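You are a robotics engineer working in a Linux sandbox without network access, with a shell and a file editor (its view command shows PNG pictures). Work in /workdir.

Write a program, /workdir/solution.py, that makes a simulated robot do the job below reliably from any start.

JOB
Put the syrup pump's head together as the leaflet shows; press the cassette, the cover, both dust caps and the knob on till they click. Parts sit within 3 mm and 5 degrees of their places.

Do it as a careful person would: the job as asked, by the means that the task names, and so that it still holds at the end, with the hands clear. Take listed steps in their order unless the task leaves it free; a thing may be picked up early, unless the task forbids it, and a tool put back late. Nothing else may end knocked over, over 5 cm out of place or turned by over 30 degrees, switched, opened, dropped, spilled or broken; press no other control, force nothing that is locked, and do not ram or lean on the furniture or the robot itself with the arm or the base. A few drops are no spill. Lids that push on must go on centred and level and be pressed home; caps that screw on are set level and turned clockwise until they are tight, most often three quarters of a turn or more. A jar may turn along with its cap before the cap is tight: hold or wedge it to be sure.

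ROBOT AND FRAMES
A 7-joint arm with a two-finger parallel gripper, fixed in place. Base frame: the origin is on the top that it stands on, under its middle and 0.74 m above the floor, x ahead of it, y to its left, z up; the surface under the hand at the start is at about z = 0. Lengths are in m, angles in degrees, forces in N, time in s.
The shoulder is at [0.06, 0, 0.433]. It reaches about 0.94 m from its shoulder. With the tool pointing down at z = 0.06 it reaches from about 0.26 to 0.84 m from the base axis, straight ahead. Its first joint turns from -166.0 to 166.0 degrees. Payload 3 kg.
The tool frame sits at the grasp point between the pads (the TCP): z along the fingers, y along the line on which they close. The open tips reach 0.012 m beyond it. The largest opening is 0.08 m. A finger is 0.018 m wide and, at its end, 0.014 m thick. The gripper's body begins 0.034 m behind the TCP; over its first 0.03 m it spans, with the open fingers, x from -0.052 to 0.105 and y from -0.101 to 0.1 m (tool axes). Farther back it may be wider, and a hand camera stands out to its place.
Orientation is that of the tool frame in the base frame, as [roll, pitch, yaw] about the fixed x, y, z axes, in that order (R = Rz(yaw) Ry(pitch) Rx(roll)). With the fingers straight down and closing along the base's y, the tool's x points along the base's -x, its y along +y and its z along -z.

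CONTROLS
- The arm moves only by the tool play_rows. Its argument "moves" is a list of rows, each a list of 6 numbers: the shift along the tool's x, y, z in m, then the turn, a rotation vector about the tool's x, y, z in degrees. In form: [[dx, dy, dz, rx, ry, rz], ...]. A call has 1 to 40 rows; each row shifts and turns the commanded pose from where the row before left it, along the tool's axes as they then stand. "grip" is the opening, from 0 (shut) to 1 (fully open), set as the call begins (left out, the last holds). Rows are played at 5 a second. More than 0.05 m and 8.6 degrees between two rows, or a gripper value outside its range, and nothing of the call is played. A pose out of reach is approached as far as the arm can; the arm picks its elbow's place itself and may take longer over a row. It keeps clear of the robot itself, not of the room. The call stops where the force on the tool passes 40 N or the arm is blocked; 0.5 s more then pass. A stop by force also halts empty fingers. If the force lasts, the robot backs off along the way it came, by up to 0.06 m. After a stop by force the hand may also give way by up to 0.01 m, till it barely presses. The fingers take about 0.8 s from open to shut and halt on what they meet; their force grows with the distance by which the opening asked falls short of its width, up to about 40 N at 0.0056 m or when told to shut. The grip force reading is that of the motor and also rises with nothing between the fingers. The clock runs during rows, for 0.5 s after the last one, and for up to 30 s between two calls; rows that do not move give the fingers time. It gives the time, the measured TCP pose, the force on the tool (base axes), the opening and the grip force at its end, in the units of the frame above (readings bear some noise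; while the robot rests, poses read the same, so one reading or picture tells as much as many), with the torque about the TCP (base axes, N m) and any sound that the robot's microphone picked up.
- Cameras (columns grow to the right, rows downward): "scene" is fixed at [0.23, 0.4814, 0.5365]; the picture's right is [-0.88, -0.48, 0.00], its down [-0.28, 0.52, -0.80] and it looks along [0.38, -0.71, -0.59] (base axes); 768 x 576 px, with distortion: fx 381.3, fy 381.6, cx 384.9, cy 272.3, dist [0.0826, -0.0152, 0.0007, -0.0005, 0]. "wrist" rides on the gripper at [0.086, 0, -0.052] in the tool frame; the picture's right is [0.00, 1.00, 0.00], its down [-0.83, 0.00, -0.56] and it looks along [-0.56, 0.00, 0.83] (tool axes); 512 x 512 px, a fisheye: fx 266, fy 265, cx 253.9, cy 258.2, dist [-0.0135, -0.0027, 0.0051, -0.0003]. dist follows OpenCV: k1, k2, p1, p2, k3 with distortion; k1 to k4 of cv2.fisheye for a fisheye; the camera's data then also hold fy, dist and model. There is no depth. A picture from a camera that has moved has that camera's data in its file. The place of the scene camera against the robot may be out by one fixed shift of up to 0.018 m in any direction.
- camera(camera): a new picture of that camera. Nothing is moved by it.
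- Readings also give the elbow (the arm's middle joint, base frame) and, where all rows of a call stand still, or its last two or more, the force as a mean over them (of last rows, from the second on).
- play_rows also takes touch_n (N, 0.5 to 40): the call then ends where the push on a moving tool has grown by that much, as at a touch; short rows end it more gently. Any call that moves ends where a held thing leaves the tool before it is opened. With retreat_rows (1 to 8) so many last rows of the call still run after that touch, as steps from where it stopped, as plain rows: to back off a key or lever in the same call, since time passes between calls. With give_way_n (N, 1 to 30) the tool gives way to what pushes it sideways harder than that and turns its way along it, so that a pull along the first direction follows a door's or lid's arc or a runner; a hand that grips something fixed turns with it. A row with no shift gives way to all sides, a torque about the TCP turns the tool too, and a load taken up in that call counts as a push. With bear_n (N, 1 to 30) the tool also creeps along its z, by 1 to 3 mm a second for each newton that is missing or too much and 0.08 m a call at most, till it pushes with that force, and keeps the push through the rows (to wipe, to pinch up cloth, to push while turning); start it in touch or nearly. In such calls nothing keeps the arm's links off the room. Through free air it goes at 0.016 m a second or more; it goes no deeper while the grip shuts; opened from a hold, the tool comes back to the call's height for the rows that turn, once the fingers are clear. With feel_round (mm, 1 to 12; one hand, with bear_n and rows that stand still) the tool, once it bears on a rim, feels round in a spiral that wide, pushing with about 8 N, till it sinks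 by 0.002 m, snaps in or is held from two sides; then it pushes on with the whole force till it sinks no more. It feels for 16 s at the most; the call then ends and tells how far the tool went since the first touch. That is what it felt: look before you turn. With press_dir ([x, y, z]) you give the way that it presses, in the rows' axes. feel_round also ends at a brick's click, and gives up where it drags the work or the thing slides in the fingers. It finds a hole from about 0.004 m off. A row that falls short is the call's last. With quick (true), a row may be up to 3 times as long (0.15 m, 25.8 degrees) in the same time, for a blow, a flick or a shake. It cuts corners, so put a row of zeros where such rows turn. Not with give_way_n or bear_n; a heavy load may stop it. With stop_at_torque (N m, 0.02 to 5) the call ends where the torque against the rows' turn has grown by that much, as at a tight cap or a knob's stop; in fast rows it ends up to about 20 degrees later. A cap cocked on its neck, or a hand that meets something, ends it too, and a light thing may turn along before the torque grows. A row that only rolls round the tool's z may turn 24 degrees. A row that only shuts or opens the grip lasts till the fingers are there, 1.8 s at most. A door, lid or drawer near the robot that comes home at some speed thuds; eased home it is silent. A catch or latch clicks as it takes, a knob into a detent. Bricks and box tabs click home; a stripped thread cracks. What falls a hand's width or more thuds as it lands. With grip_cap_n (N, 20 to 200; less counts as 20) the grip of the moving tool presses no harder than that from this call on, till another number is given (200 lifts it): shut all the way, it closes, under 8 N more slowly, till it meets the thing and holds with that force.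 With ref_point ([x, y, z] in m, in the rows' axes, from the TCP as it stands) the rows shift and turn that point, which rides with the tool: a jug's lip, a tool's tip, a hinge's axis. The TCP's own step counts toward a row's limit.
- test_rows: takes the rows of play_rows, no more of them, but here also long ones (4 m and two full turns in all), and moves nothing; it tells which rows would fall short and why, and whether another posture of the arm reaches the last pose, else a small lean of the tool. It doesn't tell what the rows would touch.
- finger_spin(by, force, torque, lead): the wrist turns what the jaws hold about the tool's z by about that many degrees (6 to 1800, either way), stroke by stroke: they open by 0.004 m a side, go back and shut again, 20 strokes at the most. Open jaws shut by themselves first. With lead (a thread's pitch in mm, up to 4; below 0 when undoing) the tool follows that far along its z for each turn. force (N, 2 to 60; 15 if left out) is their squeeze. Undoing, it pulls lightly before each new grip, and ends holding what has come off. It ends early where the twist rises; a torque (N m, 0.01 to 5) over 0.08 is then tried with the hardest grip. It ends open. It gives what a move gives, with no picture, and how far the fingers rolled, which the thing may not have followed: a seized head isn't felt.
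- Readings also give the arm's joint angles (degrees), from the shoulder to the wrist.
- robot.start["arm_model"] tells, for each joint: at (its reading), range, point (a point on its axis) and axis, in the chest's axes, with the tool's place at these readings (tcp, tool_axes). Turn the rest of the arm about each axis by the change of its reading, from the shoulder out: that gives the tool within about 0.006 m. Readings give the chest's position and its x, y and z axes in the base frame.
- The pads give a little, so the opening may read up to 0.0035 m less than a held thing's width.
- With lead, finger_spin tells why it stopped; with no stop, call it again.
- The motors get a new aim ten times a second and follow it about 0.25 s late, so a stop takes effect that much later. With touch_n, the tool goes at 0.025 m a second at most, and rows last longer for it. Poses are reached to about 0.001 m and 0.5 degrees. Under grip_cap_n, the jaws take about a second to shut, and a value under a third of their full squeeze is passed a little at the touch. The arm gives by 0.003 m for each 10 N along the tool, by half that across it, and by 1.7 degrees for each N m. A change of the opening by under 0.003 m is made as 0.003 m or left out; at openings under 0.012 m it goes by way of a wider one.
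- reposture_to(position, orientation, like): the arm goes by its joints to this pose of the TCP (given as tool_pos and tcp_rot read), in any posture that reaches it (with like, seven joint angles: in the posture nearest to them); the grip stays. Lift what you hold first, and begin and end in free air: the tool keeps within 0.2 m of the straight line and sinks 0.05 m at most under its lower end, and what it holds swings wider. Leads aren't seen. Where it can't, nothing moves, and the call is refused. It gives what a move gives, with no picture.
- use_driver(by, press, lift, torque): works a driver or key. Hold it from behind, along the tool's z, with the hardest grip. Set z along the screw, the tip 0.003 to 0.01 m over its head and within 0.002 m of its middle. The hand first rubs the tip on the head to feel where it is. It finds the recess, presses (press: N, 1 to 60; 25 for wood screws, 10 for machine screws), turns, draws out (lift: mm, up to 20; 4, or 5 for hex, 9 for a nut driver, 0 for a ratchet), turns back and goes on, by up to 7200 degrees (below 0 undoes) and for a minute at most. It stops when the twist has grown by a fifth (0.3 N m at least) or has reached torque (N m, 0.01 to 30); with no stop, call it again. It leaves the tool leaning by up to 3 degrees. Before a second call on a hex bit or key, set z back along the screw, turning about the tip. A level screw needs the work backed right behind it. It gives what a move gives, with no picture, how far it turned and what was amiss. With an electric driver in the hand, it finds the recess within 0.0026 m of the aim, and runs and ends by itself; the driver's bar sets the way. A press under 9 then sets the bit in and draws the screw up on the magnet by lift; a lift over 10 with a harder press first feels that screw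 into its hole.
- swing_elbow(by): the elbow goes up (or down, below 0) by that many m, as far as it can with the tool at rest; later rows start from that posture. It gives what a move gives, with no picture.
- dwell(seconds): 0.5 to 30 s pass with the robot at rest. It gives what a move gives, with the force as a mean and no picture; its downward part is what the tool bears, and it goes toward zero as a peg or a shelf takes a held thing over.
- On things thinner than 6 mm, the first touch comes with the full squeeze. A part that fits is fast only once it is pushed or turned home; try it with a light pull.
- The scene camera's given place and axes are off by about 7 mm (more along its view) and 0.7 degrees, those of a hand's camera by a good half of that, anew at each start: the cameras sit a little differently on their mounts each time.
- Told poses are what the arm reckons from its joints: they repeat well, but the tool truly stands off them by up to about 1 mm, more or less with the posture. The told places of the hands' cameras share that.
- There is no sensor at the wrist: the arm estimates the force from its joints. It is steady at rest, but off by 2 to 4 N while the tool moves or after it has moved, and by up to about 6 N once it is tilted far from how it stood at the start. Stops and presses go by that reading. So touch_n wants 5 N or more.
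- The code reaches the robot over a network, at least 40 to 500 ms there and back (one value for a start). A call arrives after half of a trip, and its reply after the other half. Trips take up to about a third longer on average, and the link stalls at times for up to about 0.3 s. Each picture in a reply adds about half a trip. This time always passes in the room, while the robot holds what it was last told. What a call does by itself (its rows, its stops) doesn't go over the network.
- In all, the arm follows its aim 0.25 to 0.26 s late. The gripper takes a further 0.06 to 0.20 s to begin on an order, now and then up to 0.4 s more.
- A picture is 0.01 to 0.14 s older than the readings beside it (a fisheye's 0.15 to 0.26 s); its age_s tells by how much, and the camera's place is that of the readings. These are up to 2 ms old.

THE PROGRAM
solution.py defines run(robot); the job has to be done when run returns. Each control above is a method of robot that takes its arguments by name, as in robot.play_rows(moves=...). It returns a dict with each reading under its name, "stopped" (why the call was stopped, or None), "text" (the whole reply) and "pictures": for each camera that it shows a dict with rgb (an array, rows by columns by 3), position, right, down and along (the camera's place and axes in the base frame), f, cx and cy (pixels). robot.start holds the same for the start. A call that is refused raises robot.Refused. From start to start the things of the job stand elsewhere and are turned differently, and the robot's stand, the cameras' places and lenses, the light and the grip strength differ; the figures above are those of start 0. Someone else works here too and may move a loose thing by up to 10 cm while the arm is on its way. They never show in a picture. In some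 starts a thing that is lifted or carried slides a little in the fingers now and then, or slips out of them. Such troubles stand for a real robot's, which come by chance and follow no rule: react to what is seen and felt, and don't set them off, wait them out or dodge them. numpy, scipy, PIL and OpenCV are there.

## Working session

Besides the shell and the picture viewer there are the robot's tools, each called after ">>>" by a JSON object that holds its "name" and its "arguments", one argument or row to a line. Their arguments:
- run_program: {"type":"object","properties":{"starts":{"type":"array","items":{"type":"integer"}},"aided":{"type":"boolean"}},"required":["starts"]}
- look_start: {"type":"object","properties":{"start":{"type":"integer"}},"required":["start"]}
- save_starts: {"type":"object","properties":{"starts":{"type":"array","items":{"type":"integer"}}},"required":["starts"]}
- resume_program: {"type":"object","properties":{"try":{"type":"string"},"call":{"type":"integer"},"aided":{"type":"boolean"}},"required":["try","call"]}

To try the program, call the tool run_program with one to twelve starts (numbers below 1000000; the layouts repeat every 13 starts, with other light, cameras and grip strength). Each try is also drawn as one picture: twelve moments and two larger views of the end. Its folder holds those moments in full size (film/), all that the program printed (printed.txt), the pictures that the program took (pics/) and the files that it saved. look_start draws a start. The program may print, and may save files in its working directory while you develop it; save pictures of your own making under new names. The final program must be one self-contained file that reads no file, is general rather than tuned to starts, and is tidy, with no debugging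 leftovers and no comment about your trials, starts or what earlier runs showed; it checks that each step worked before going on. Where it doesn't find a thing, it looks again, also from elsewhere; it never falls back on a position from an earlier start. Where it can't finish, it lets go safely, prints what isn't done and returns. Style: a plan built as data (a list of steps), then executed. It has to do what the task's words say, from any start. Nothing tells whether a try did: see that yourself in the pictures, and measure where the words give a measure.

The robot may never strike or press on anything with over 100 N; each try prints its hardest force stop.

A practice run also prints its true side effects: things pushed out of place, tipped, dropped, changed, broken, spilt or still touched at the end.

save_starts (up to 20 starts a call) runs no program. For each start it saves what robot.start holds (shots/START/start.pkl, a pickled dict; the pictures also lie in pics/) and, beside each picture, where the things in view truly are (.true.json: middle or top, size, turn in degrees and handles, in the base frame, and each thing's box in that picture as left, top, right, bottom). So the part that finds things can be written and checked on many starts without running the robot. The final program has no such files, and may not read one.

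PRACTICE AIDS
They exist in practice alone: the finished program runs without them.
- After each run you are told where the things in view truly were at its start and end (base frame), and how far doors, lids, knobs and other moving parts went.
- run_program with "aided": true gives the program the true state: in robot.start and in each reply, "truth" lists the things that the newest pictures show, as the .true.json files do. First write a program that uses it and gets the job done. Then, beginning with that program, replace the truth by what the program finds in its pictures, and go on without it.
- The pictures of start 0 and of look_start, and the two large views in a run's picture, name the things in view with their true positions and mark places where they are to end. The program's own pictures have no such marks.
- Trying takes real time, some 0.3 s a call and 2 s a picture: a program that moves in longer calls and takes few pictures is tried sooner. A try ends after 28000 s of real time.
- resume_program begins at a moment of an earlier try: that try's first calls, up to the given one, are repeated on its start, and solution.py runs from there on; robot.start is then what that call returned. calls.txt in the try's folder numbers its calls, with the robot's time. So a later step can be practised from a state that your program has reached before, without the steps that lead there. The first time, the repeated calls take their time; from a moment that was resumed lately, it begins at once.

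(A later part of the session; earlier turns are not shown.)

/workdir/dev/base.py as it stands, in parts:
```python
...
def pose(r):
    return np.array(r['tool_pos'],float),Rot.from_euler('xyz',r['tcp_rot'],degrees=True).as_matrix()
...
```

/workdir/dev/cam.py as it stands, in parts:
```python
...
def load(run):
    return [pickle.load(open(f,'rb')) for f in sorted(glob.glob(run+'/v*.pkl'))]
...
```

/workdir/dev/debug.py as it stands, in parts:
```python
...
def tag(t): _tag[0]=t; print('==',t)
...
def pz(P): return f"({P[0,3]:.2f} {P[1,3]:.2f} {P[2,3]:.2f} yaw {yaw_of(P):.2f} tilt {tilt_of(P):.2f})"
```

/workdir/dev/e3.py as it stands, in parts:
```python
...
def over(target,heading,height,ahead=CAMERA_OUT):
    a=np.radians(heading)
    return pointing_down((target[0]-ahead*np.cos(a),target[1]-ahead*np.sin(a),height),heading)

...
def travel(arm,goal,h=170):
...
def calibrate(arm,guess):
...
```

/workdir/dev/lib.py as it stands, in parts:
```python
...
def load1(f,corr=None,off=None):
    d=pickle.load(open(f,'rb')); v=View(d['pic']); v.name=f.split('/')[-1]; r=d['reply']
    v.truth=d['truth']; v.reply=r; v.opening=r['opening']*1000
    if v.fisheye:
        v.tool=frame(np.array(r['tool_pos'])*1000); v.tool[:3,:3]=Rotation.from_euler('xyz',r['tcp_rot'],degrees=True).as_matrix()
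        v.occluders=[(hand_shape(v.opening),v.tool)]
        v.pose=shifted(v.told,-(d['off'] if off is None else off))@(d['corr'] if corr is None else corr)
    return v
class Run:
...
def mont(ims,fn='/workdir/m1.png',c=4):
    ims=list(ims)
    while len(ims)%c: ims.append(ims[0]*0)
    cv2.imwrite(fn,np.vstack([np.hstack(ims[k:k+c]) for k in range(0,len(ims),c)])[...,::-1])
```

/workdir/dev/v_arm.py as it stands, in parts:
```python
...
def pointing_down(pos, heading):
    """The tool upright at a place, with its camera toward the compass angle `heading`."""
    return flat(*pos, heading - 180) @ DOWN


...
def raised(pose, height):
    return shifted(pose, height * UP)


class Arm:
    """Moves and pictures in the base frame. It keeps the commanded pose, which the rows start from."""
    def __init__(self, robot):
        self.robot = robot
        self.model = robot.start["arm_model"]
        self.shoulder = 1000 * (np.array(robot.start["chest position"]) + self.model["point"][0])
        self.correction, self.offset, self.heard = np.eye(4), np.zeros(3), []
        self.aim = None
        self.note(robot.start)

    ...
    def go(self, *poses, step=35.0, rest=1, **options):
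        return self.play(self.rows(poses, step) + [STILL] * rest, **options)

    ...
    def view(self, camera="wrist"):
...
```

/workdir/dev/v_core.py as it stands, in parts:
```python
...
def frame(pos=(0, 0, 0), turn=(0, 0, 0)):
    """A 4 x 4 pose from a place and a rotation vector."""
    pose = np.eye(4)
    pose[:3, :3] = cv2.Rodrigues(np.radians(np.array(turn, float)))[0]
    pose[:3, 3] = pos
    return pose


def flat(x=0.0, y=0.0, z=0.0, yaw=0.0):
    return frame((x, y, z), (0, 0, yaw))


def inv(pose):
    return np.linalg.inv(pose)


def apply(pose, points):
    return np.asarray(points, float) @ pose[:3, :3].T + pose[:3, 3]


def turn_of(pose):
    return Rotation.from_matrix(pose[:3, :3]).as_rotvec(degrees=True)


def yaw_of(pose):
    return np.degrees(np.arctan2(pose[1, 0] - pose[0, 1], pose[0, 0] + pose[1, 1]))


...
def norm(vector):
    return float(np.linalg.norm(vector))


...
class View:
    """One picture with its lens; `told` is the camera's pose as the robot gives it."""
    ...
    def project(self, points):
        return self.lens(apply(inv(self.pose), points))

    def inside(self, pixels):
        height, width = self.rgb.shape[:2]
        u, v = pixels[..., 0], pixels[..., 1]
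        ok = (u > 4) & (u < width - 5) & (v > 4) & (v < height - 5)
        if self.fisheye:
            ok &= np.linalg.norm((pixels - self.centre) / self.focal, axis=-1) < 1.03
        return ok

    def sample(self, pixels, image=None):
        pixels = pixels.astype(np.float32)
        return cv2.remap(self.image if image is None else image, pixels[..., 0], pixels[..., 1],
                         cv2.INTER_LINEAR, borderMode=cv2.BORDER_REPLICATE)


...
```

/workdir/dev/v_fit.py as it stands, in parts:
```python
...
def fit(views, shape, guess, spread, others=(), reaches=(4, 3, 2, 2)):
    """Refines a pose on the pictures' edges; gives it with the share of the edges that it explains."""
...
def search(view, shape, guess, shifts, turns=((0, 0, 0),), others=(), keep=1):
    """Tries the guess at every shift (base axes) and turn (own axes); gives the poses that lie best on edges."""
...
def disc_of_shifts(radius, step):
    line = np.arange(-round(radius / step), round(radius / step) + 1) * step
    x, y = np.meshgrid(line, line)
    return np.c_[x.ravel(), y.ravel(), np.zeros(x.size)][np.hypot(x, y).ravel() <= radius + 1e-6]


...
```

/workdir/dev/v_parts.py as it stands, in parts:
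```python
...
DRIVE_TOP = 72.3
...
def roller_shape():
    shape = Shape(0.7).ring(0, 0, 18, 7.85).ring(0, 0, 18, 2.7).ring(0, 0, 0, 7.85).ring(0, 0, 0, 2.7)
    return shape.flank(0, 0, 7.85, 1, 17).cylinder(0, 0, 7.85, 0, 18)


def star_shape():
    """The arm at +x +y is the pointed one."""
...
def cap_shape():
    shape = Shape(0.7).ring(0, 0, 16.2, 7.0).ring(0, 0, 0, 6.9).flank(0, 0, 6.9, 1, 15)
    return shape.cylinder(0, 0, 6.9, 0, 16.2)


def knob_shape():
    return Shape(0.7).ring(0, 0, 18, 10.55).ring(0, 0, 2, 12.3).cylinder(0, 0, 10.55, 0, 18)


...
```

View /workdir/m1.png

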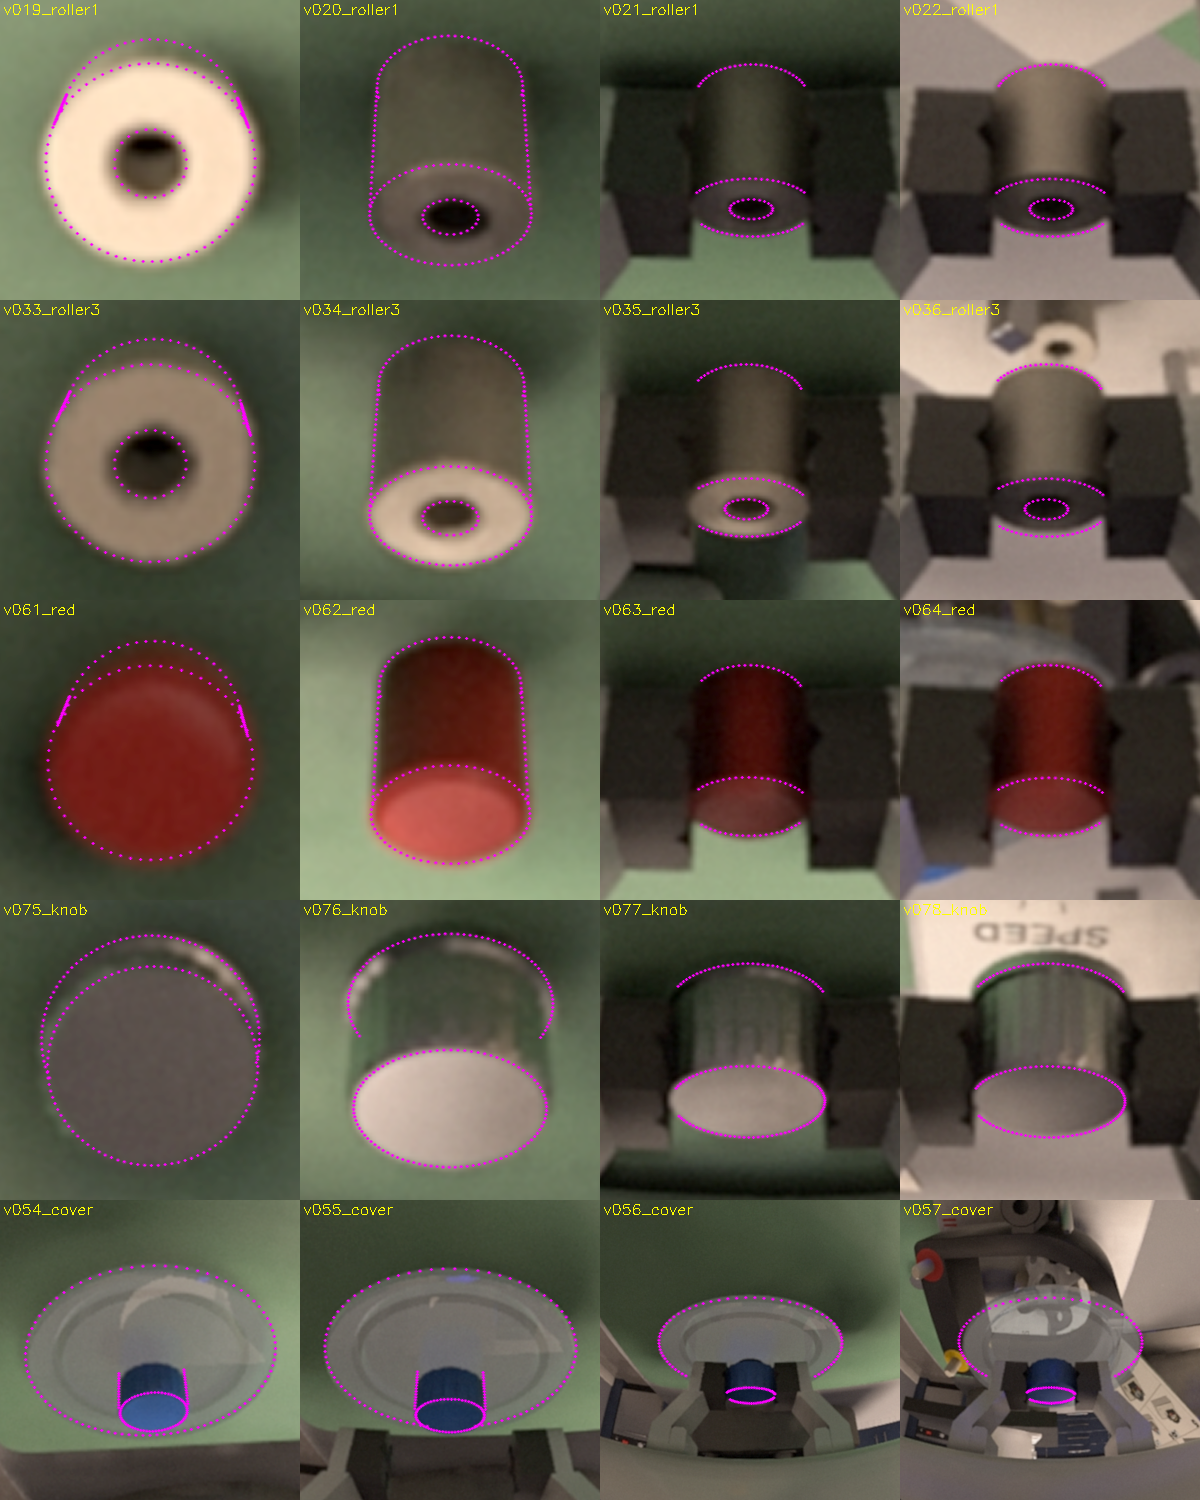

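```bash
cd /workdir; cat > /tmp/a.py <<'E'
import sys; sys.path.insert(0,'/workdir/dev')
from lib import *
R=Run('/workdir/runs/005_start5')
things=[('star',star_shape(),flat(768.1,-116.56,19,179.1)),('r1',roller_shape(),flat(714.7,-5.9,10)),('r2',roller_shape(),flat(660,-4.9,10)),('r3',roller_shape(),flat(604.9,-3.7,10)),('r0',roller_shape(),flat(769.7,-6.8,10))]
for i in (12,13,14,19,20,21,26,27,28,33,34,35):
    v=R[i]; print(v.name,v.tool[:3,3], turn_of(v.tool@inv(v.told)@frame(turn=(0,0,0))).round(2), (inv(v.tool)@v.pose)[:3,3])
    for n,s,G in things:
        P,q=fit([v],s,G,(3,3,0,0,0,0),reaches=(5,4,3,2,2))
        if q>0.55:
            c=apply(G,(0,0,10)); P2=apply(P,(0,0,10))
            print('    ',n,'px',v.project(c),'dpx',v.project(P2)-v.project(c),'q',round(q,2),'dist',round(norm(c-v.pose[:3,3])))
E
python3 /tmp/a.py
```

```text
v012_roller0.pkl [820.7  42.6  86.7] [-37.92   0.52  87.  ] [ 91.45   0.53 -53.55]
     star px [77.24 11.58] dpx [ 1.   -0.13] q 0.95 dist 147
     r1 px [341.17  69.26] dpx [-0.48  0.13] q 0.89 dist 127
     r0 px [250.81 145.69] dpx [ 0.11 -0.23] q 0.95 dist 122
v013_roller0.pkl [769.   -6.4  48.8] [-37.91   0.52  87.01] [ 91.31   0.54 -53.55]
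     star px [ 32.48 175.96] dpx [ 0.88 -0.11] q 0.86 dist 109
     r1 px [349.02 252.44] dpx [-0.87 -0.48] q 0.85 dist 105
     r2 px [452.32 169.47] dpx [-0.52 -0.58] q 0.76 dist 113
     r0 px [248.3  322.98] dpx [-0.23 -1.05] q 0.77 dist 123
v014_roller0.pkl [769.4  -6.5  26.2] [-37.93   0.52  87.02] [ 91.24   0.47 -53.54]
     star px [ -9.98 200.89] dpx [ 0.6 -0.2] q 0.85 dist 94
     r1 px [370.1 289.8] dpx [-1.58 -0.75] q 0.77 dist 88
     r2 px [492.09 190.98] dpx [-1.09 -0.69] q 0.69 dist 98
     r0 px [248.93 363.31] dpx [ 0.83 -0.39] q 0.67 dist 109
v019_roller1.pkl [763.9 -56.1  85.7] [ 0.26 37.46 87.23] [ 91.54   0.49 -53.48]
     star px [191.47 336.43] dpx [-0.32 -0.13] q 0.86 dist 181
     r1 px [249.44 147.2 ] dpx [-0.09 -0.08] q 0.93 dist 121
     r2 px [160.43  69.68] dpx [-0.4   0.27] q 0.78 dist 127
v020_roller1.pkl [714.4  -6.1  49.2] [ 0.25 37.47 87.24] [ 91.54   0.63 -53.58]
     star px [201.82 423.58] dpx [-0.44  0.07] q 0.99 dist 224
     r1 px [250.59 321.62] dpx [ 0.87 -1.04] q 0.61 dist 123
     r2 px [151.17 250.99] dpx [-0.13 -1.13] q 0.71 dist 105
     r3 px [ 49.13 166.26] dpx [-0.3   0.66] q 0.82 dist 114
v021_roller1.pkl [713.6  -6.1  26.2] [ 0.53 38.2  86.93] [ 91.79   0.6  -53.78]
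     r1 px [252.31 363.67] dpx [-2.27  1.67] q 0.74 dist 110
     r2 px [133.54 290.84] dpx [-0.37 -1.88] q 0.68 dist 89
     r3 px [ 12.17 189.82] dpx [-1.11  0.85] q 0.92 dist 98
v026_roller2.pkl [658.6 -75.1  85.1] [27.35 26.33 87.  ] [ 91.4    0.46 -53.47]
     star px [404.12 323.17] dpx [-0.02  0.21] q 0.91 dist 203
     r2 px [251.11 146.97] dpx [-0.07 -0.06] q 0.92 dist 120
     r3 px [134.32 153.44] dpx [0.38 0.94] q 0.83 dist 133
v027_roller2.pkl [658.7  -5.4  48.7] [27.29 26.26 87.03] [ 91.4    0.65 -53.47]
     star px [385.56 408.84] dpx [-0.04  0.56] q 0.9 dist 241
     r2 px [252.85 321.22] dpx [-0.3  -0.04] q 0.73 dist 123
     r3 px [139.37 316.81] dpx [0.13 0.84] q 0.91 dist 134
v028_roller2.pkl [659.8  -5.   25.7] [27.34 26.33 87.01] [ 91.6    0.45 -53.67]
     r2 px [250.5 363.4] dpx [-1.73  1.23] q 0.6 dist 109
     r3 px [123.54 354.61] dpx [-0.12  0.86] q 0.81 dist 122
v033_roller3.pkl [604.7 -73.4  85.3] [27.69 26.62 86.91] [ 91.51   0.65 -53.62]
     star px [454.52 317.86] dpx [0.48 0.14] q 0.9 dist 237
     r3 px [249.59 147.96] dpx [ 0.12 -0.02] q 0.88 dist 121
v034_roller3.pkl [604.3  -3.5  47.7] [27.73 26.57 86.82] [ 91.71   0.59 -53.72]
     star px [434.22 398.73] dpx [0.28 0.45] q 0.83 dist 271
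     r3 px [251.59 323.83] dpx [-0.16  0.68] q 0.77 dist 123
v035_roller3.pkl [604.7  -4.   26.1] [27.19 26.52 87.01] [ 91.72   0.69 -53.77]
     r3 px [250.28 362.18] dpx [-1.52  1.61] q 0.58 dist 109
```

```bash
cd /workdir; sed -n '1,/^def truth/p' dev/e3.py | head -n -1 > dev/e4.py; cat >> dev/e4.py <<'E'
def run(robot):
    arm=Arm(robot); T0=list(robot.start['truth'])
    get=lambda n:[t for t in T0 if t['name']==n][0]
    t=get('pump drive'); D=flat(t['centre'][0]*1000,t['centre'][1]*1000,DRIVE_TOP,t['yaw'])@flat(-23,11.5)
    tag('cal'); D=calibrate(arm,D); print('drive',pz(D)); y=yaw_of(D)
    rollers=sorted([t for t in T0 if t['name']=='pump roller'],key=lambda t:-norm(t['centre']))
    for name,t,shape,gz,width,hd in (('roller',rollers[1],roller_shape(),16,16,-90),('red',get('red dust cap'),cap_shape(),15,14,-90),('knob',get('speed knob'),knob_shape(),16,22,-90)):
        tag(name); G=flat(t['centre'][0]*1000,t['centre'][1]*1000,10,y)
        travel(arm,over(G[:3,3],y+hd,85,70)); arm.grip(width+10); v=arm.view()
        P,q=fit([v],shape,search(v,shape,G,disc_of_shifts(5,0.5))[0],(3,3,0,0,0,0)); print('found',pz(P),q)
        grip=pointing_down((0,0,gz),hd); first=True
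        for dx in ((0,-2,2,-3.5,1) if name=='roller' else (-2,2)):
            goal=P@grip@frame((dx,0,0))
            arm.go(raised(goal,22),raised(goal,6),goal,step=10,rest=3); v1=arm.view()
            if first: P,q=fit([v,v1],shape,P,(3,3,3,0,0,0)); first=False; print('tri',pz(P),q)
            P1,q1=fit([v1],shape,P,(3,3,0,0,0,0))
            arm.grip(0,wait=5); op=arm.opening; F=arm.force; v2=arm.view(); P2,q2=fit([v2],shape,search(v2,shape,P1,disc_of_shifts(4,0.25))[0],(3,3,0,0,0,0))
            arm.grip(width+10,wait=4); v3=arm.view(); P3,q3=fit([v3],shape,search(v3,shape,P1,disc_of_shifts(4,0.25))[0],(3,3,0,0,0,0))
            print('dx',dx,'open',(inv(v1.tool)@P1)[:3,3],round(q1,2),'shut',(inv(v2.tool)@P2)[:3,3],round(q2,2),'after',(inv(v3.tool)@P3)[:3,3],round(q3,2),'op',op,'F',F,'views',v1.n)
            P=P3
        arm.go(raised(arm.aim,60))
    tag('tips')
    p=apply(D,(-50,-160,0)); p[2]=35
    travel(arm,pointing_down(p,y-90)); arm.grip(0)
    arm.go(raised(arm.aim,-20),step=0.5,rest=2,touch_n=5); print('tip touch',arm.pose[2,3],arm.force)
    for k in range(4):
        arm.go(raised(arm.aim,-1),step=0.5,rest=3); print('push',arm.aim[2,3],arm.pose[2,3],arm.force)
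    arm.go(raised(arm.aim,100))
    print(robot.test_rows(moves=[[0,0,0.01,0,0,0],[0.6,0,0,0,0,0]]))
E
cat dev/v_core.py dev/v_fit.py dev/v_parts.py dev/v_arm.py dev/debug.py dev/e4.py > solution.py; python3 -c "import solution"
```

```text
(no output)
```

>>> {"name": "run_program", "arguments": {
  "starts": [5],
  "aided": true
}}

```text
start 5: the program ran to its end; ended at 163 s after 94 calls; force stops 1, the hardest at 40 N; side effects: none; picture: runs/006_start5/film.png
truly, at the start (base frame, m): pump drive middle [0.499, -0.112, 0.063], turned 179.0 degrees; pump rotor middle [0.674, -0.115, 0.027], turned 179.0 degrees; pump roller middle [0.771, -0.007, 0.019], turned 89.0 degrees; pump roller middle [0.716, -0.006, 0.019], turned 89.0 degrees; pump roller middle [0.661, -0.005, 0.019], turned 89.0 degrees; pump roller middle [0.606, -0.004, 0.019], turned 89.0 degrees; star plate middle [0.769, -0.117, 0.021], turned 179.0 degrees; tube cassette middle [0.294, -0.111, 0.035], turned 179.0 degrees; clear pump cover middle [0.236, 0.027, 0.023], turned 89.0 degrees; red dust cap middle [0.326, 0.026, 0.019], turned 89.0 degrees; yellow dust cap middle [0.381, 0.025, 0.019], turned 89.0 degrees; speed knob middle [0.461, 0.023, 0.019], turned 89.0 degrees; green parts board middle [0.5, -0.052, 0.01], turned 179.0 degrees
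truly, at the end (base frame, m): pump drive middle [0.499, -0.112, 0.063], turned 179.0 degrees; pump rotor middle [0.674, -0.115, 0.027], turned 179.0 degrees; pump roller middle [0.771, -0.007, 0.019], turned 89.0 degrees; pump roller middle [0.757, -0.033, 0.019], turned 60.0 degrees; pump roller middle [0.661, -0.005, 0.019], turned 89.0 degrees; pump roller middle [0.606, -0.004, 0.019], turned 89.0 degrees; star plate middle [0.769, -0.117, 0.021], turned 179.0 degrees; tube cassette middle [0.294, -0.111, 0.035], turned 179.0 degrees; clear pump cover middle [0.236, 0.027, 0.023], turned 89.0 degrees; red dust cap middle [0.322, 0.026, 0.019], turned 89.0 degrees; yellow dust cap middle [0.381, 0.025, 0.019], turned 89.0 degrees; speed knob middle [0.461, 0.023, 0.019], turned 89.0 degrees; green parts board middle [0.5, -0.052, 0.01], turned 179.0 degrees
e: [-4.16, -0.64, 13.27] stops so far: 1, the hardest at 40 N
push 18.1 22.1 [-4.3 -0.6 13.3]
   . t162.0 p[572.4  34.5 117.4] e[-0.6  0.  -0.7] r[-0. -0. -0.] F[ 0.5 -0.5  2.4] o0.0 J[38, 36, -29, 129, 43, 25, 65] stops so far: 1, the hardest at 40 N
{'stopped': None, 'text': 'would fall short: row 2 (row 2: joint 2, 7 at its end (1 is at the shoulder); short by 0.058 m and 0.0 degrees; no clear posture reaches the last pose from here)', 'would fall short': 'row 2 (row 2: joint 2, 7 at its end (1 is at the shoulder); short by 0.058 m and 0.0 degrees; no clear posture reaches the last pose from here)', 'truth': [{'name': 'pump drive', 'centre': [0.499, -0.112, 0.063], 'size': [0.2, 0.14, 0.106], 'yaw': 179.0, 'tilt': 0, 'foot_top_z': [0.01, 0.116]}, {'name': 'pump rotor', 'centre': [0.674, -0.115, 0.027], 'size': [0.056, 0.056, 0.034], 'yaw': 179.0, 'tilt': 0, 'foot_top_z': [0.01, 0.044]}, {'name': 'pump roller',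 'centre': [0.771, -0.007, 0.019], 'size': [0.016, 0.015, 0.018], 'yaw': 89.0, 'tilt': 0, 'foot_top_z': [0.01, 0.028]}, {'name': 'pump roller', 'centre': [0.757, -0.033, 0.019], 'size': [0.016, 0.015, 0.018], 'yaw': 60.0, 'tilt': 0, 'foot_top_z': [0.01, 0.028]}, {'name': 'pump roller', 'centre': [0.661, -0.005, 0.019], 'size': [0.016, 0.015, 0.018], 'yaw': 89.0, 'tilt': 0, 'foot_top_z': [0.01, 0.028]}, {'name': 'pump roller', 'centre': [0.606, -0.004, 0.019], 'size': [0.016, 0.015, 0.018], 'yaw': 89.0, 'tilt': 0, 'foot_top_z': [0.01, 0.028]}, {'name': 'star plate', 'centre': [0.769, -0.117, 0.021], 'size': [0.043, 0.041, 0.004], 'yaw': 179.0, 'tilt': 0, 'foot_top_z': [0.019, 0.023]}, {'name': 'tube cassette', 'centre': [0.294, -0.111, 0.035], 'size': [0.128, 0.104, 0.05], 'yaw': 179.0, 'tilt': 0, 'foot_top_z': [0.01, 0.06]}, {'name': 'clear pump cover', 'centre': [0.236, 0.027, 0.023], 'size': [0.084, 0.084, 0.026], 'yaw': 89.0, 'tilt': 0, 'foot_top_z': [0.01, 0.036]}, {'name': 'red dust cap', 'centre': [0.322, 0.026, 0.019], 'size': [0.014, 0.014, 0.017], 'yaw': 89.0, 'tilt': 0, 'foot_top_z': [0.01, 0.027]}, {'name': 'yellow dust cap', 'centre': [0.381, 0.025, 0.019], 'size': [0.014, 0.014, 0.017], 'yaw': 89.0, 'tilt': 0, 'foot_top_z': [0.01, 0.027]}, {'name': 'speed knob', 'centre': [0.461, 0.023, 0.019], 'size': [0.024, 0.023, 0.018], 'yaw': 89.0, 'tilt': 0, 'foot_top_z': [0.01, 0.028]}, {'name': 'green parts board', 'centre': [0.5, -0.052, 0.01], 'size': [0.66, 0.3, 0.019], 'yaw': 179.0, 'tilt': 0, 'foot_top_z': [0.0, 0.019]}], 'pictures': {}}
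```

```bash
cd /workdir; grep -v '^   \.' runs/006_start5/printed.txt | cut -c1-200 | head -40;  sed -n '/== red/,/== knob/p' runs/006_start5/printed.txt | cut -c1-260; sed -n '/== tips/,$p' runs/006_start5/printed.txt | cut -c1-200
```

```text
== cal
cal view (525.87 -127.29 70.33 yaw 178.67 tilt 0.50) 1.0
cal view (518.84 -130.36 70.11 yaw 178.70 tilt 0.30) 1.0
cal view (525.89 -127.44 69.75 yaw 178.68 tilt 0.19) 1.0
cal view (522.76 -120.04 70.39 yaw 178.68 tilt 0.48) 1.0
cal view (515.62 -123.27 69.74 yaw 178.58 tilt 0.34) 0.9840186238288879
mount [ 86.44  -0.01 -51.26   0.76  -0.4    0.  ] 0.13150673193545012
cal [ 0.52 -2.93 -4.75  0.05  0.59 -0.08  1.66  0.77  0.05] 0.10661745027448197
drive (520.12 -124.64 72.30 yaw 179.05 tilt 0.00)
== roller
found (715.00 -5.67 10.00 yaw 179.05 tilt 0.00) 0.884393036365509
tri (715.01 -5.68 9.77 yaw 179.05 tilt 0.00) 0.8169527649879456
dx 0 open [ 0.43  0.72 16.13] 0.75 shut [-1.52 -0.65 16.04] 0.67 after [ 0.12 -0.42 16.03] 0.65 op 14.7 F [-0.9 -1.1  1.3] views 6
dx -2 open [ 2.39  1.4  15.93] 0.78 shut [ 0.78 -0.09 15.93] 0.64 after [ 2.5  -0.12 15.93] 0.79 op 14.7 F [-1.  -0.9  1.3] views 9
dx 2 open [-2.43  0.37 16.54] 0.66 shut [-3.27 -0.65 16.44] 0.62 after [-2.55 -0.2  16.44] 0.62 op 14.7 F [-0.9 -0.7  0.9] views 12
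dx -3.5 open [ 4.93  0.75 15.62] 0.66 shut [ 3.34 -0.23 15.63] 0.64 after [ 4.99 -0.27 15.62] 0.8 op 14.7 F [-1.2 -2.4  1. ] views 15
dx 1 open [-0.9   1.03 15.83] 0.7 shut [-1.79 -0.74 15.74] 0.6 after [-1.13 -0.28 15.74] 0.69 op 14.7 F [-0.9 -2.2  1.2] views 18
== red
found (325.40 25.67 10.00 yaw 179.05 tilt 0.00) 0.6590909361839294
tri (325.55 25.66 10.42 yaw 179.05 tilt 0.00) 0.7574626803398132
dx -2 open [ 1.94  2.37 15.29] 0.89 shut [ 1.34 -0.26 15.28] 0.89 after [ 2.14 -0.22 15.29] 0.87 op 13.5 F [-0.1 -2.2  0.7] views 22
dx 2 open [-2.26  1.39 15.48] 0.97 shut [-3.21 -0.36 15.38] 0.76 after [-2.45 -0.36 15.38] 0.97 op 13.5 F [-1.  -1.5  1.1] views 25
== knob
found (460.37 23.43 10.00 yaw 179.05 tilt 0.00) 0.6998503804206848
tri (460.35 23.83 11.95 yaw 179.05 tilt 0.00) 0.720555305480957
dx -2 open [64.1   1.1  71.37] 0.68 shut [64.33  0.89 71.47] 0.61 after [64.36  0.85 71.47] 0.71 op 0.0 F [-0.3 -2.  -0.3] views 29
dx 2 open [-0.97  0.08 15.75] 0.44 shut [ 0.48 -0.2  15.65] 0.62 after [ 0.46  0.2  15.55] 0.59 op 22.2 F [-1.2 -1.9  0.5] views 32
== tips
tip touch 22.1 [ 0.1 -0.6  2.8]
push 21.1 22.1 [-0.9 -0.6  5.2]
push 20.1 22.1 [-2.  -0.6  7.9]
push 19.1 22.1 [-3.1 -0.7 10.6]
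push 18.1 22.1 [-4.3 -0.6 13.3]
{'stopped': None, 'text': 'would fall short: row 2 (row 2: joint 2, 7 at its end (1 is at the shoulder); short by 0.058 m and 0.0 degrees; no clear posture reaches the last pose from here)', 'would fa
== red
   . t93.0 p[323.8 -44.   85.4] e[-1.03 -0.01  0.4 ] r[-0.   -0.1  -0.05] F[ 0.  -1.7  0.4] o25.7 J[-31, 30, 30, 167, 48, -20, 41] mean force: [0.65, -1.56, 0.28]
   . t94.4 p[323.4 -43.5  85. ] e[-1.43  0.49  0.  ] r[-0.   -0.1  -0.05] F[-0.3 -2.2  0.2] o25.7 J[-25, 28, 23, 169, 36, -18, 52] out of reach, approached as far as the arm can: row 1
   . t95.8 p[323.3 -43.4  85. ] e[-1.53  0.59  0.  ] r[ 0.1  -0.1  -0.05] F[-0.5 -2.3  0. ] o25.7 J[-25, 28, 23, 169, 36, -18, 52] mean force: [-0.47, -2.35, 0.12]
   . t97.2 p[323.3 -43.4  85. ] e[-1.53  0.59  0.  ] r[ 0.1  -0.1  -0.05] F[-0.3 -2.4  0.1] o25.7 J[-25, 28, 23, 169, 36, -18, 52] mean force: [-0.45, -2.38, 0.14]
found (325.40 25.67 10.00 yaw 179.05 tilt 0.00) 0.6590909361839294
   . t101.4 p[323.2  23.8  25.7] e[-2.17  0.13  0.7 ] r[ 0.1  -0.1  -0.05] F[ 0.  -2.1  0.8] o25.7 J[-15, 46, 24, 162, 35, -30, 61] mean force: [-0.08, -2.18, 0.84]
tri (325.55 25.66 10.42 yaw 179.05 tilt 0.00) 0.7574626803398132
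   . t104.0 p[323.3  23.8  25.7] e[-2.07  0.13  0.7 ] r[ 0.1  -0.1  -0.05] F[-0.1 -2.2  0.7] o13.5 J[-15, 46, 24, 162, 35, -30, 61] mean force: [-0.1, -2.2, 0.81]
   . t106.4 p[323.3  23.7  25.7] e[-2.07  0.03  0.7 ] r[ 0.1  -0.1  -0.05] F[-0.1 -2.1  0.7] o23.5 J[-15, 46, 24, 162, 35, -30, 61] mean force: [-0.09, -2.22, 0.75]
dx -2 open [ 1.94  2.37 15.29] 0.89 shut [ 1.34 -0.26 15.28] 0.89 after [ 2.14 -0.22 15.29] 0.87 op 13.5 F [-0.1 -2.2  0.7] views 22
   . t109.5 p[321.7  28.3  25.9] e[-1.48  0.43  0.48] r[ 0.1  -0.1  -0.05] F[-0.7 -1.6  0.9] o23.5 J[-14, 46, 24, 162, 36, -30, 62] mean force: [-0.78, -1.58, 0.9]
   . t112.3 p[321.7  28.3  25.8] e[-1.48  0.43  0.38] r[ 0.1  -0.1  -0.05] F[-1.  -1.5  1.1] o13.5 J[-14, 46, 24, 162, 36, -30, 62] mean force: [-0.9, -1.52, 1.07]
   . t114.7 p[321.7  28.3  25.8] e[-1.48  0.43  0.38] r[ 0.1  -0.1  -0.05] F[-0.9 -1.5  1. ] o23.5 J[-14, 46, 24, 162, 36, -30, 62] mean force: [-0.96, -1.52, 1.1]
dx 2 open [-2.26  1.39 15.48] 0.97 shut [-3.21 -0.36 15.38] 0.76 after [-2.45 -0.36 15.38] 0.97 op 13.5 F [-1.  -1.5  1.1] views 25
   . t116.6 p[321.   28.4  85.7] e[-2.18  0.53  0.28] r[ 0.1  -0.1  -0.05] F[ 1.  -1.7  1.6] o23.5 J[-13, 29, 28, 169, 42, -20, 62]
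== knob
== tips
   . t144.9 p[572.5  34.9  34.6] e[-0.28  0.39 -0.4 ] r[ 0.    0.1  -0.25] F[-0.3 -1.2  2.1] o32.3 J[31, 48, -20, 122, 51, 19, 58] mean force: [-0.14, -1.18, 1.66] stops so far: 1, the hardest at 40 N
   . t146.7 p[572.5  34.9  34.7] e[-0.28  0.39 -0.3 ] r[ 0.    0.1  -0.25] F[-0.3 -1.3  2.1] o0.0 J[31, 48, -20, 122, 51, 19, 58] mean force: [-0.29, -1.23, 2.07] stops so far: 1, the hardest at 40 N
   . t153.0 p[573.   34.5  22.1] e[ 0.22 -0.01  7.1 ] r[ 0.    0.1  -0.25] F[ 0.1 -0.6  2.8] o0.0 J[30, 49, -19, 121, 52, 18, 58] stops so far: 1, the hardest at 40 N stopped in row 27: the force on t
tip touch 22.1 [ 0.1 -0.6  2.8]
   . t154.8 p[573.1  34.5  22.1] e[0.1 0.  1. ] r[-0. -0. -0.] F[-0.9 -0.6  5.2] o0.0 J[30, 49, -19, 121, 52, 18, 58] mean force: [-0.86, -0.58, 5.21] stops so far: 1, the hardest at 40 N
push 21.1 22.1 [-0.9 -0.6  5.2]
   . t156.7 p[573.1  34.5  22.1] e[0.1 0.  2. ] r[-0. -0. -0.] F[-2.  -0.6  7.9] o0.0 J[30, 49, -19, 121, 52, 18, 58] mean force: [-1.95, -0.62, 7.96] stops so far: 1, the hardest at 40 N
push 20.1 22.1 [-2.  -0.6  7.9]
   . t158.6 p[573.1  34.5  22.1] e[0.1 0.  3. ] r[-0. -0. -0.] F[-3.1 -0.7 10.6] o0.0 J[30, 49, -19, 121, 52, 18, 58] mean force: [-3.06, -0.64, 10.56] stops so far: 1, the hardest at 40 N
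push 19.1 22.1 [-3.1 -0.7 10.6]
   . t160.4 p[573.1  34.5  22.1] e[0.1 0.  4. ] r[-0. -0. -0.] F[-4.3 -0.6 13.3] o0.0 J[30, 49, -18, 121, 52, 18, 58] mean force: [-4.16, -0.64, 13.27] stops so far: 1, the hardest at 40 N
push 18.1 22.1 [-4.3 -0.6 13.3]
   . t162.0 p[572.4  34.5 117.4] e[-0.6  0.  -0.7] r[-0. -0. -0.] F[ 0.5 -0.5  2.4] o0.0 J[38, 36, -29, 129, 43, 25, 65] stops so far: 1, the hardest at 40 N
{'stopped': None, 'text': 'would fall short: row 2 (row 2: joint 2, 7 at its end (1 is at the shoulder); short by 0.058 m and 0.0 degrees; no clear posture reaches the last pose from here)', 'would fa
```

```bash
cd /workdir; cat > /tmp/a.py <<'E'
import sys; sys.path.insert(0,'/workdir/dev')
from lib import *
R=Run('/workdir/runs/006_start5')
ims=[]
for i in (9,15,22,32):
    for k in range(3):
        im=R[i+k].rgb[318:408,208:298]; im=cv2.resize(im,None,fx=4.5,fy=4.5,interpolation=cv2.INTER_CUBIC); im=(255*(im/255.)**0.5).astype(np.uint8)
        for y in range(0,405,45): im[y,::3]=(255,0,255)
        ims.append(im)
mont(ims,c=3)
E
python3 /tmp/a.py
```

```text
(no output)
```

View /workdir/m1.png

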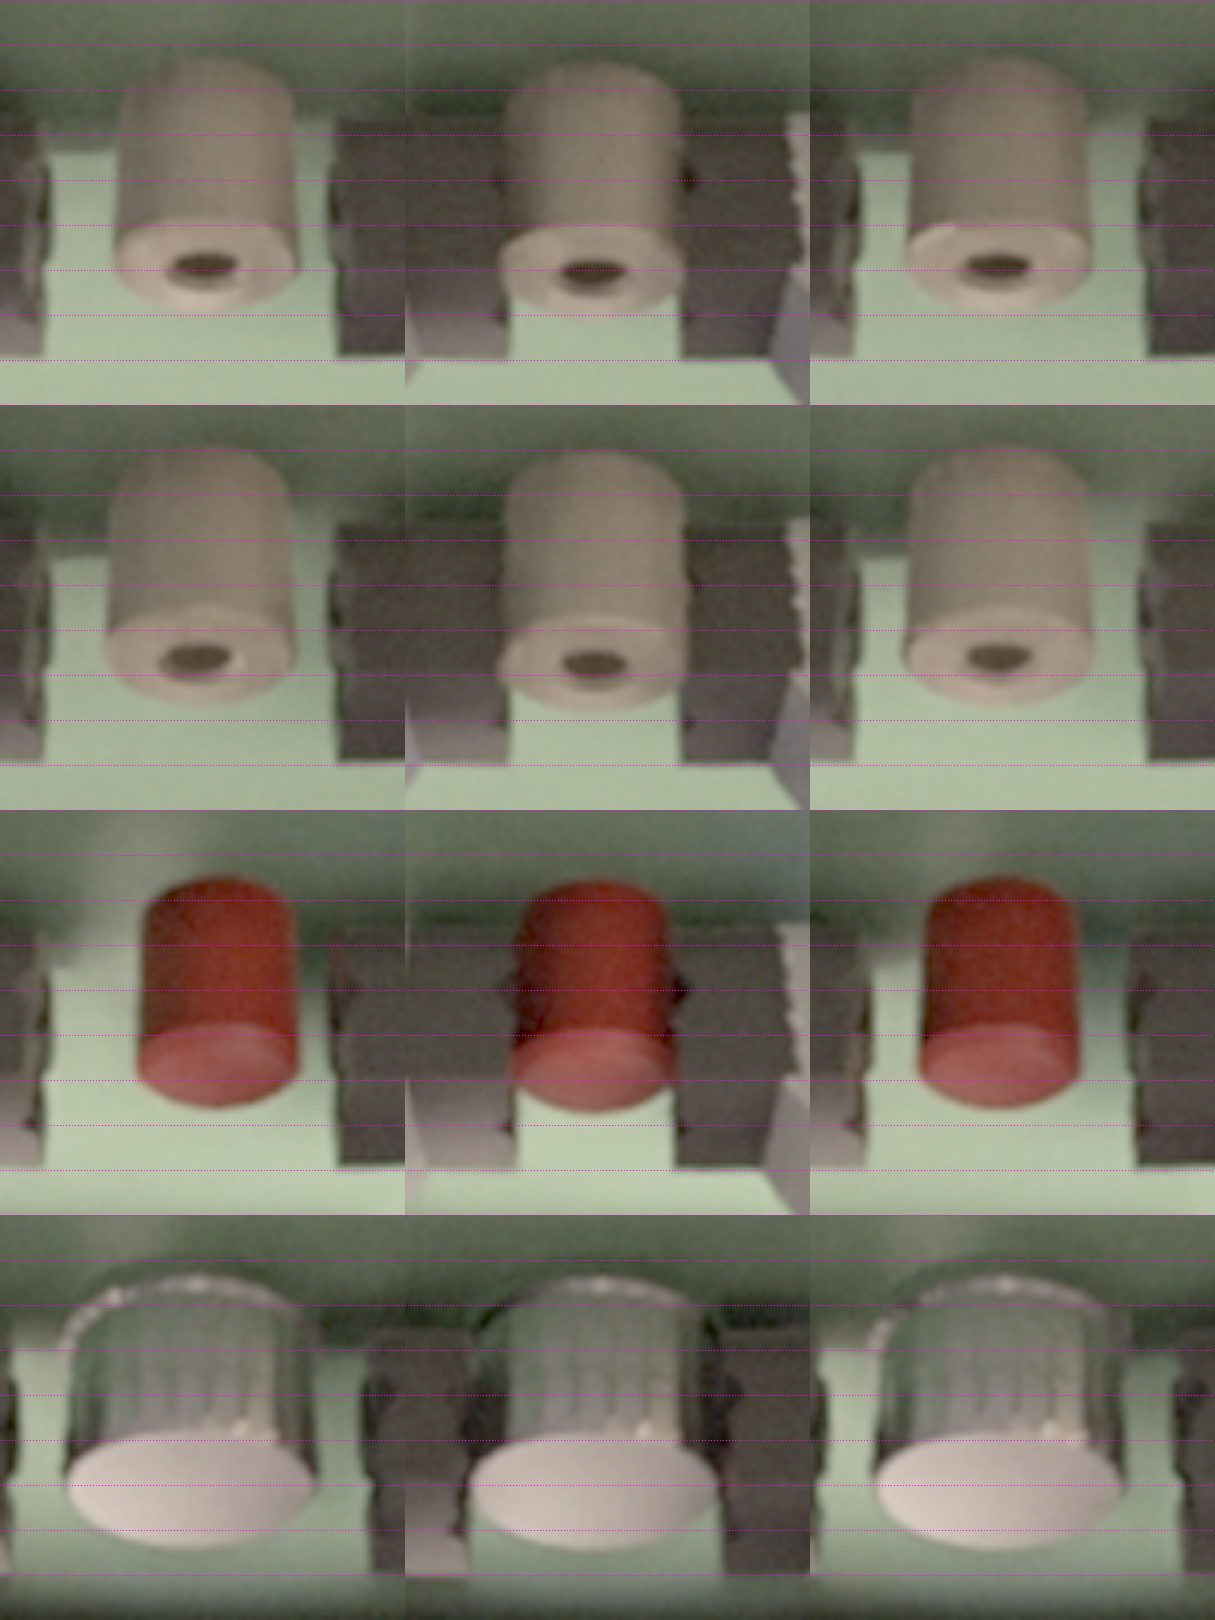

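>>> {"name": "save_starts", "arguments": {
  "starts": [13,14,15,16,17,18,19,20,21,22,23,24,25,26,27,28,29,30,31,32]
}}

```text
shots/13: start.pkl, pics/000_scene.true.json, pics/000_wrist.true.json
shots/14: start.pkl, pics/000_scene.true.json, pics/000_wrist.true.json
shots/15: start.pkl, pics/000_scene.true.json, pics/000_wrist.true.json
shots/16: start.pkl, pics/000_scene.true.json, pics/000_wrist.true.json
shots/17: start.pkl, pics/000_scene.true.json, pics/000_wrist.true.json
shots/18: start.pkl, pics/000_scene.true.json, pics/000_wrist.true.json
shots/19: start.pkl, pics/000_scene.true.json, pics/000_wrist.true.json
shots/20: start.pkl, pics/000_scene.true.json, pics/000_wrist.true.json
shots/21: start.pkl, pics/000_scene.true.json, pics/000_wrist.true.json
shots/22: start.pkl, pics/000_scene.true.json, pics/000_wrist.true.json
shots/23: start.pkl, pics/000_scene.true.json, pics/000_wrist.true.json
shots/24: start.pkl, pics/000_scene.true.json, pics/000_wrist.true.json
shots/25: start.pkl, pics/000_scene.true.json, pics/000_wrist.true.json
shots/26: start.pkl, pics/000_scene.true.json, pics/000_wrist.true.json
shots/27: start.pkl, pics/000_scene.true.json, pics/000_wrist.true.json
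shots/28: start.pkl, pics/000_scene.true.json, pics/000_wrist.true.json
shots/29: start.pkl, pics/000_scene.true.json, pics/000_wrist.true.json
shots/30: start.pkl, pics/000_scene.true.json, pics/000_wrist.true.json
shots/31: start.pkl, pics/000_scene.true.json, pics/000_wrist.true.json
shots/32: start.pkl, pics/000_scene.true.json, pics/000_wrist.true.json
```

```bash
cd /workdir; cat > /tmp/a.py <<'E'
import sys,json; sys.path.insert(0,'/workdir/dev')
from lib import *
ims=[]
for s in range(33):
    st=pickle.load(open(f'/workdir/shots/{s}/start.pkl','rb'))
    v=View(st['pictures']['scene'])
    # rectify on z=100 round the base
    xs,ys=np.meshgrid(np.arange(-150,250,2.),np.arange(250,-250,-2.))
    P=np.dstack([xs,ys,np.full_like(xs,100)])
    px=v.project(P.reshape(-1,3)).reshape(*xs.shape,2)
    im=v.sample(px,v.rgb).copy(); im[~v.inside(px)]=0; im=(255*(im/255.)**0.6).astype(np.uint8)
    for x in (0,100,150): im[::4,(x+150)//2]=(255,0,255)
    for y in (-150,-100,0,100,150): im[(250-y)//2,::4]=(255,0,255)
    cv2.putText(im,str(s),(3,14),0,0.5,(255,255,0),1); ims.append(im)
    if s in (0,1,5,6,14): print(s,st['chest position'],st['tool_pos'],st['tcp_rot'])
mont(ims[:28],c=7)
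m=st['arm_model']; print({k:m[k] for k in ('range','at','point')})
E
python3 /tmp/a.py
```

```text
0 [-0.0002, -0.0001, 0.4329] [0.2915, -0.2897, 0.2991] [180.0, 0.0, -180.0]
1 [0.0, -0.0001, 0.433] [0.4708, 0.0548, 0.2848] [-180.0, -0.1, -179.9]
5 [0.0001, -0.0, 0.4329] [0.4802, -0.0682, 0.3529] [-180.0, 0.0, -180.0]
6 [-0.0002, 0.0002, 0.433] [0.4699, -0.2054, 0.312] [180.0, 0.0, 180.0]
14 [-0.0, -0.0002, 0.433] [0.4807, -0.0642, 0.2777] [-180.0, 0.0, 180.0]
{'range': [[-164.0, 164.0], [-99.0, 99.0], [-164.0, 164.0], [6.0, 174.0], [-164.0, 164.0], [-33.0, 179.0], [-209.0, 119.0]], 'at': [25.49, -12.64, -46.84, 141.85, -12.47, 47.57, -12.1], 'point': [[0.06, 0.0, 0.0], [0.06, 0.0, 0.0], [-0.0024, -0.0298, 0.3084], [0.0732, -0.0604, 0.3207], [0.3996, -0.1489, 0.121], [0.3996, -0.1489, 0.121], [0.4856, -0.1674, 0.014]]}
```

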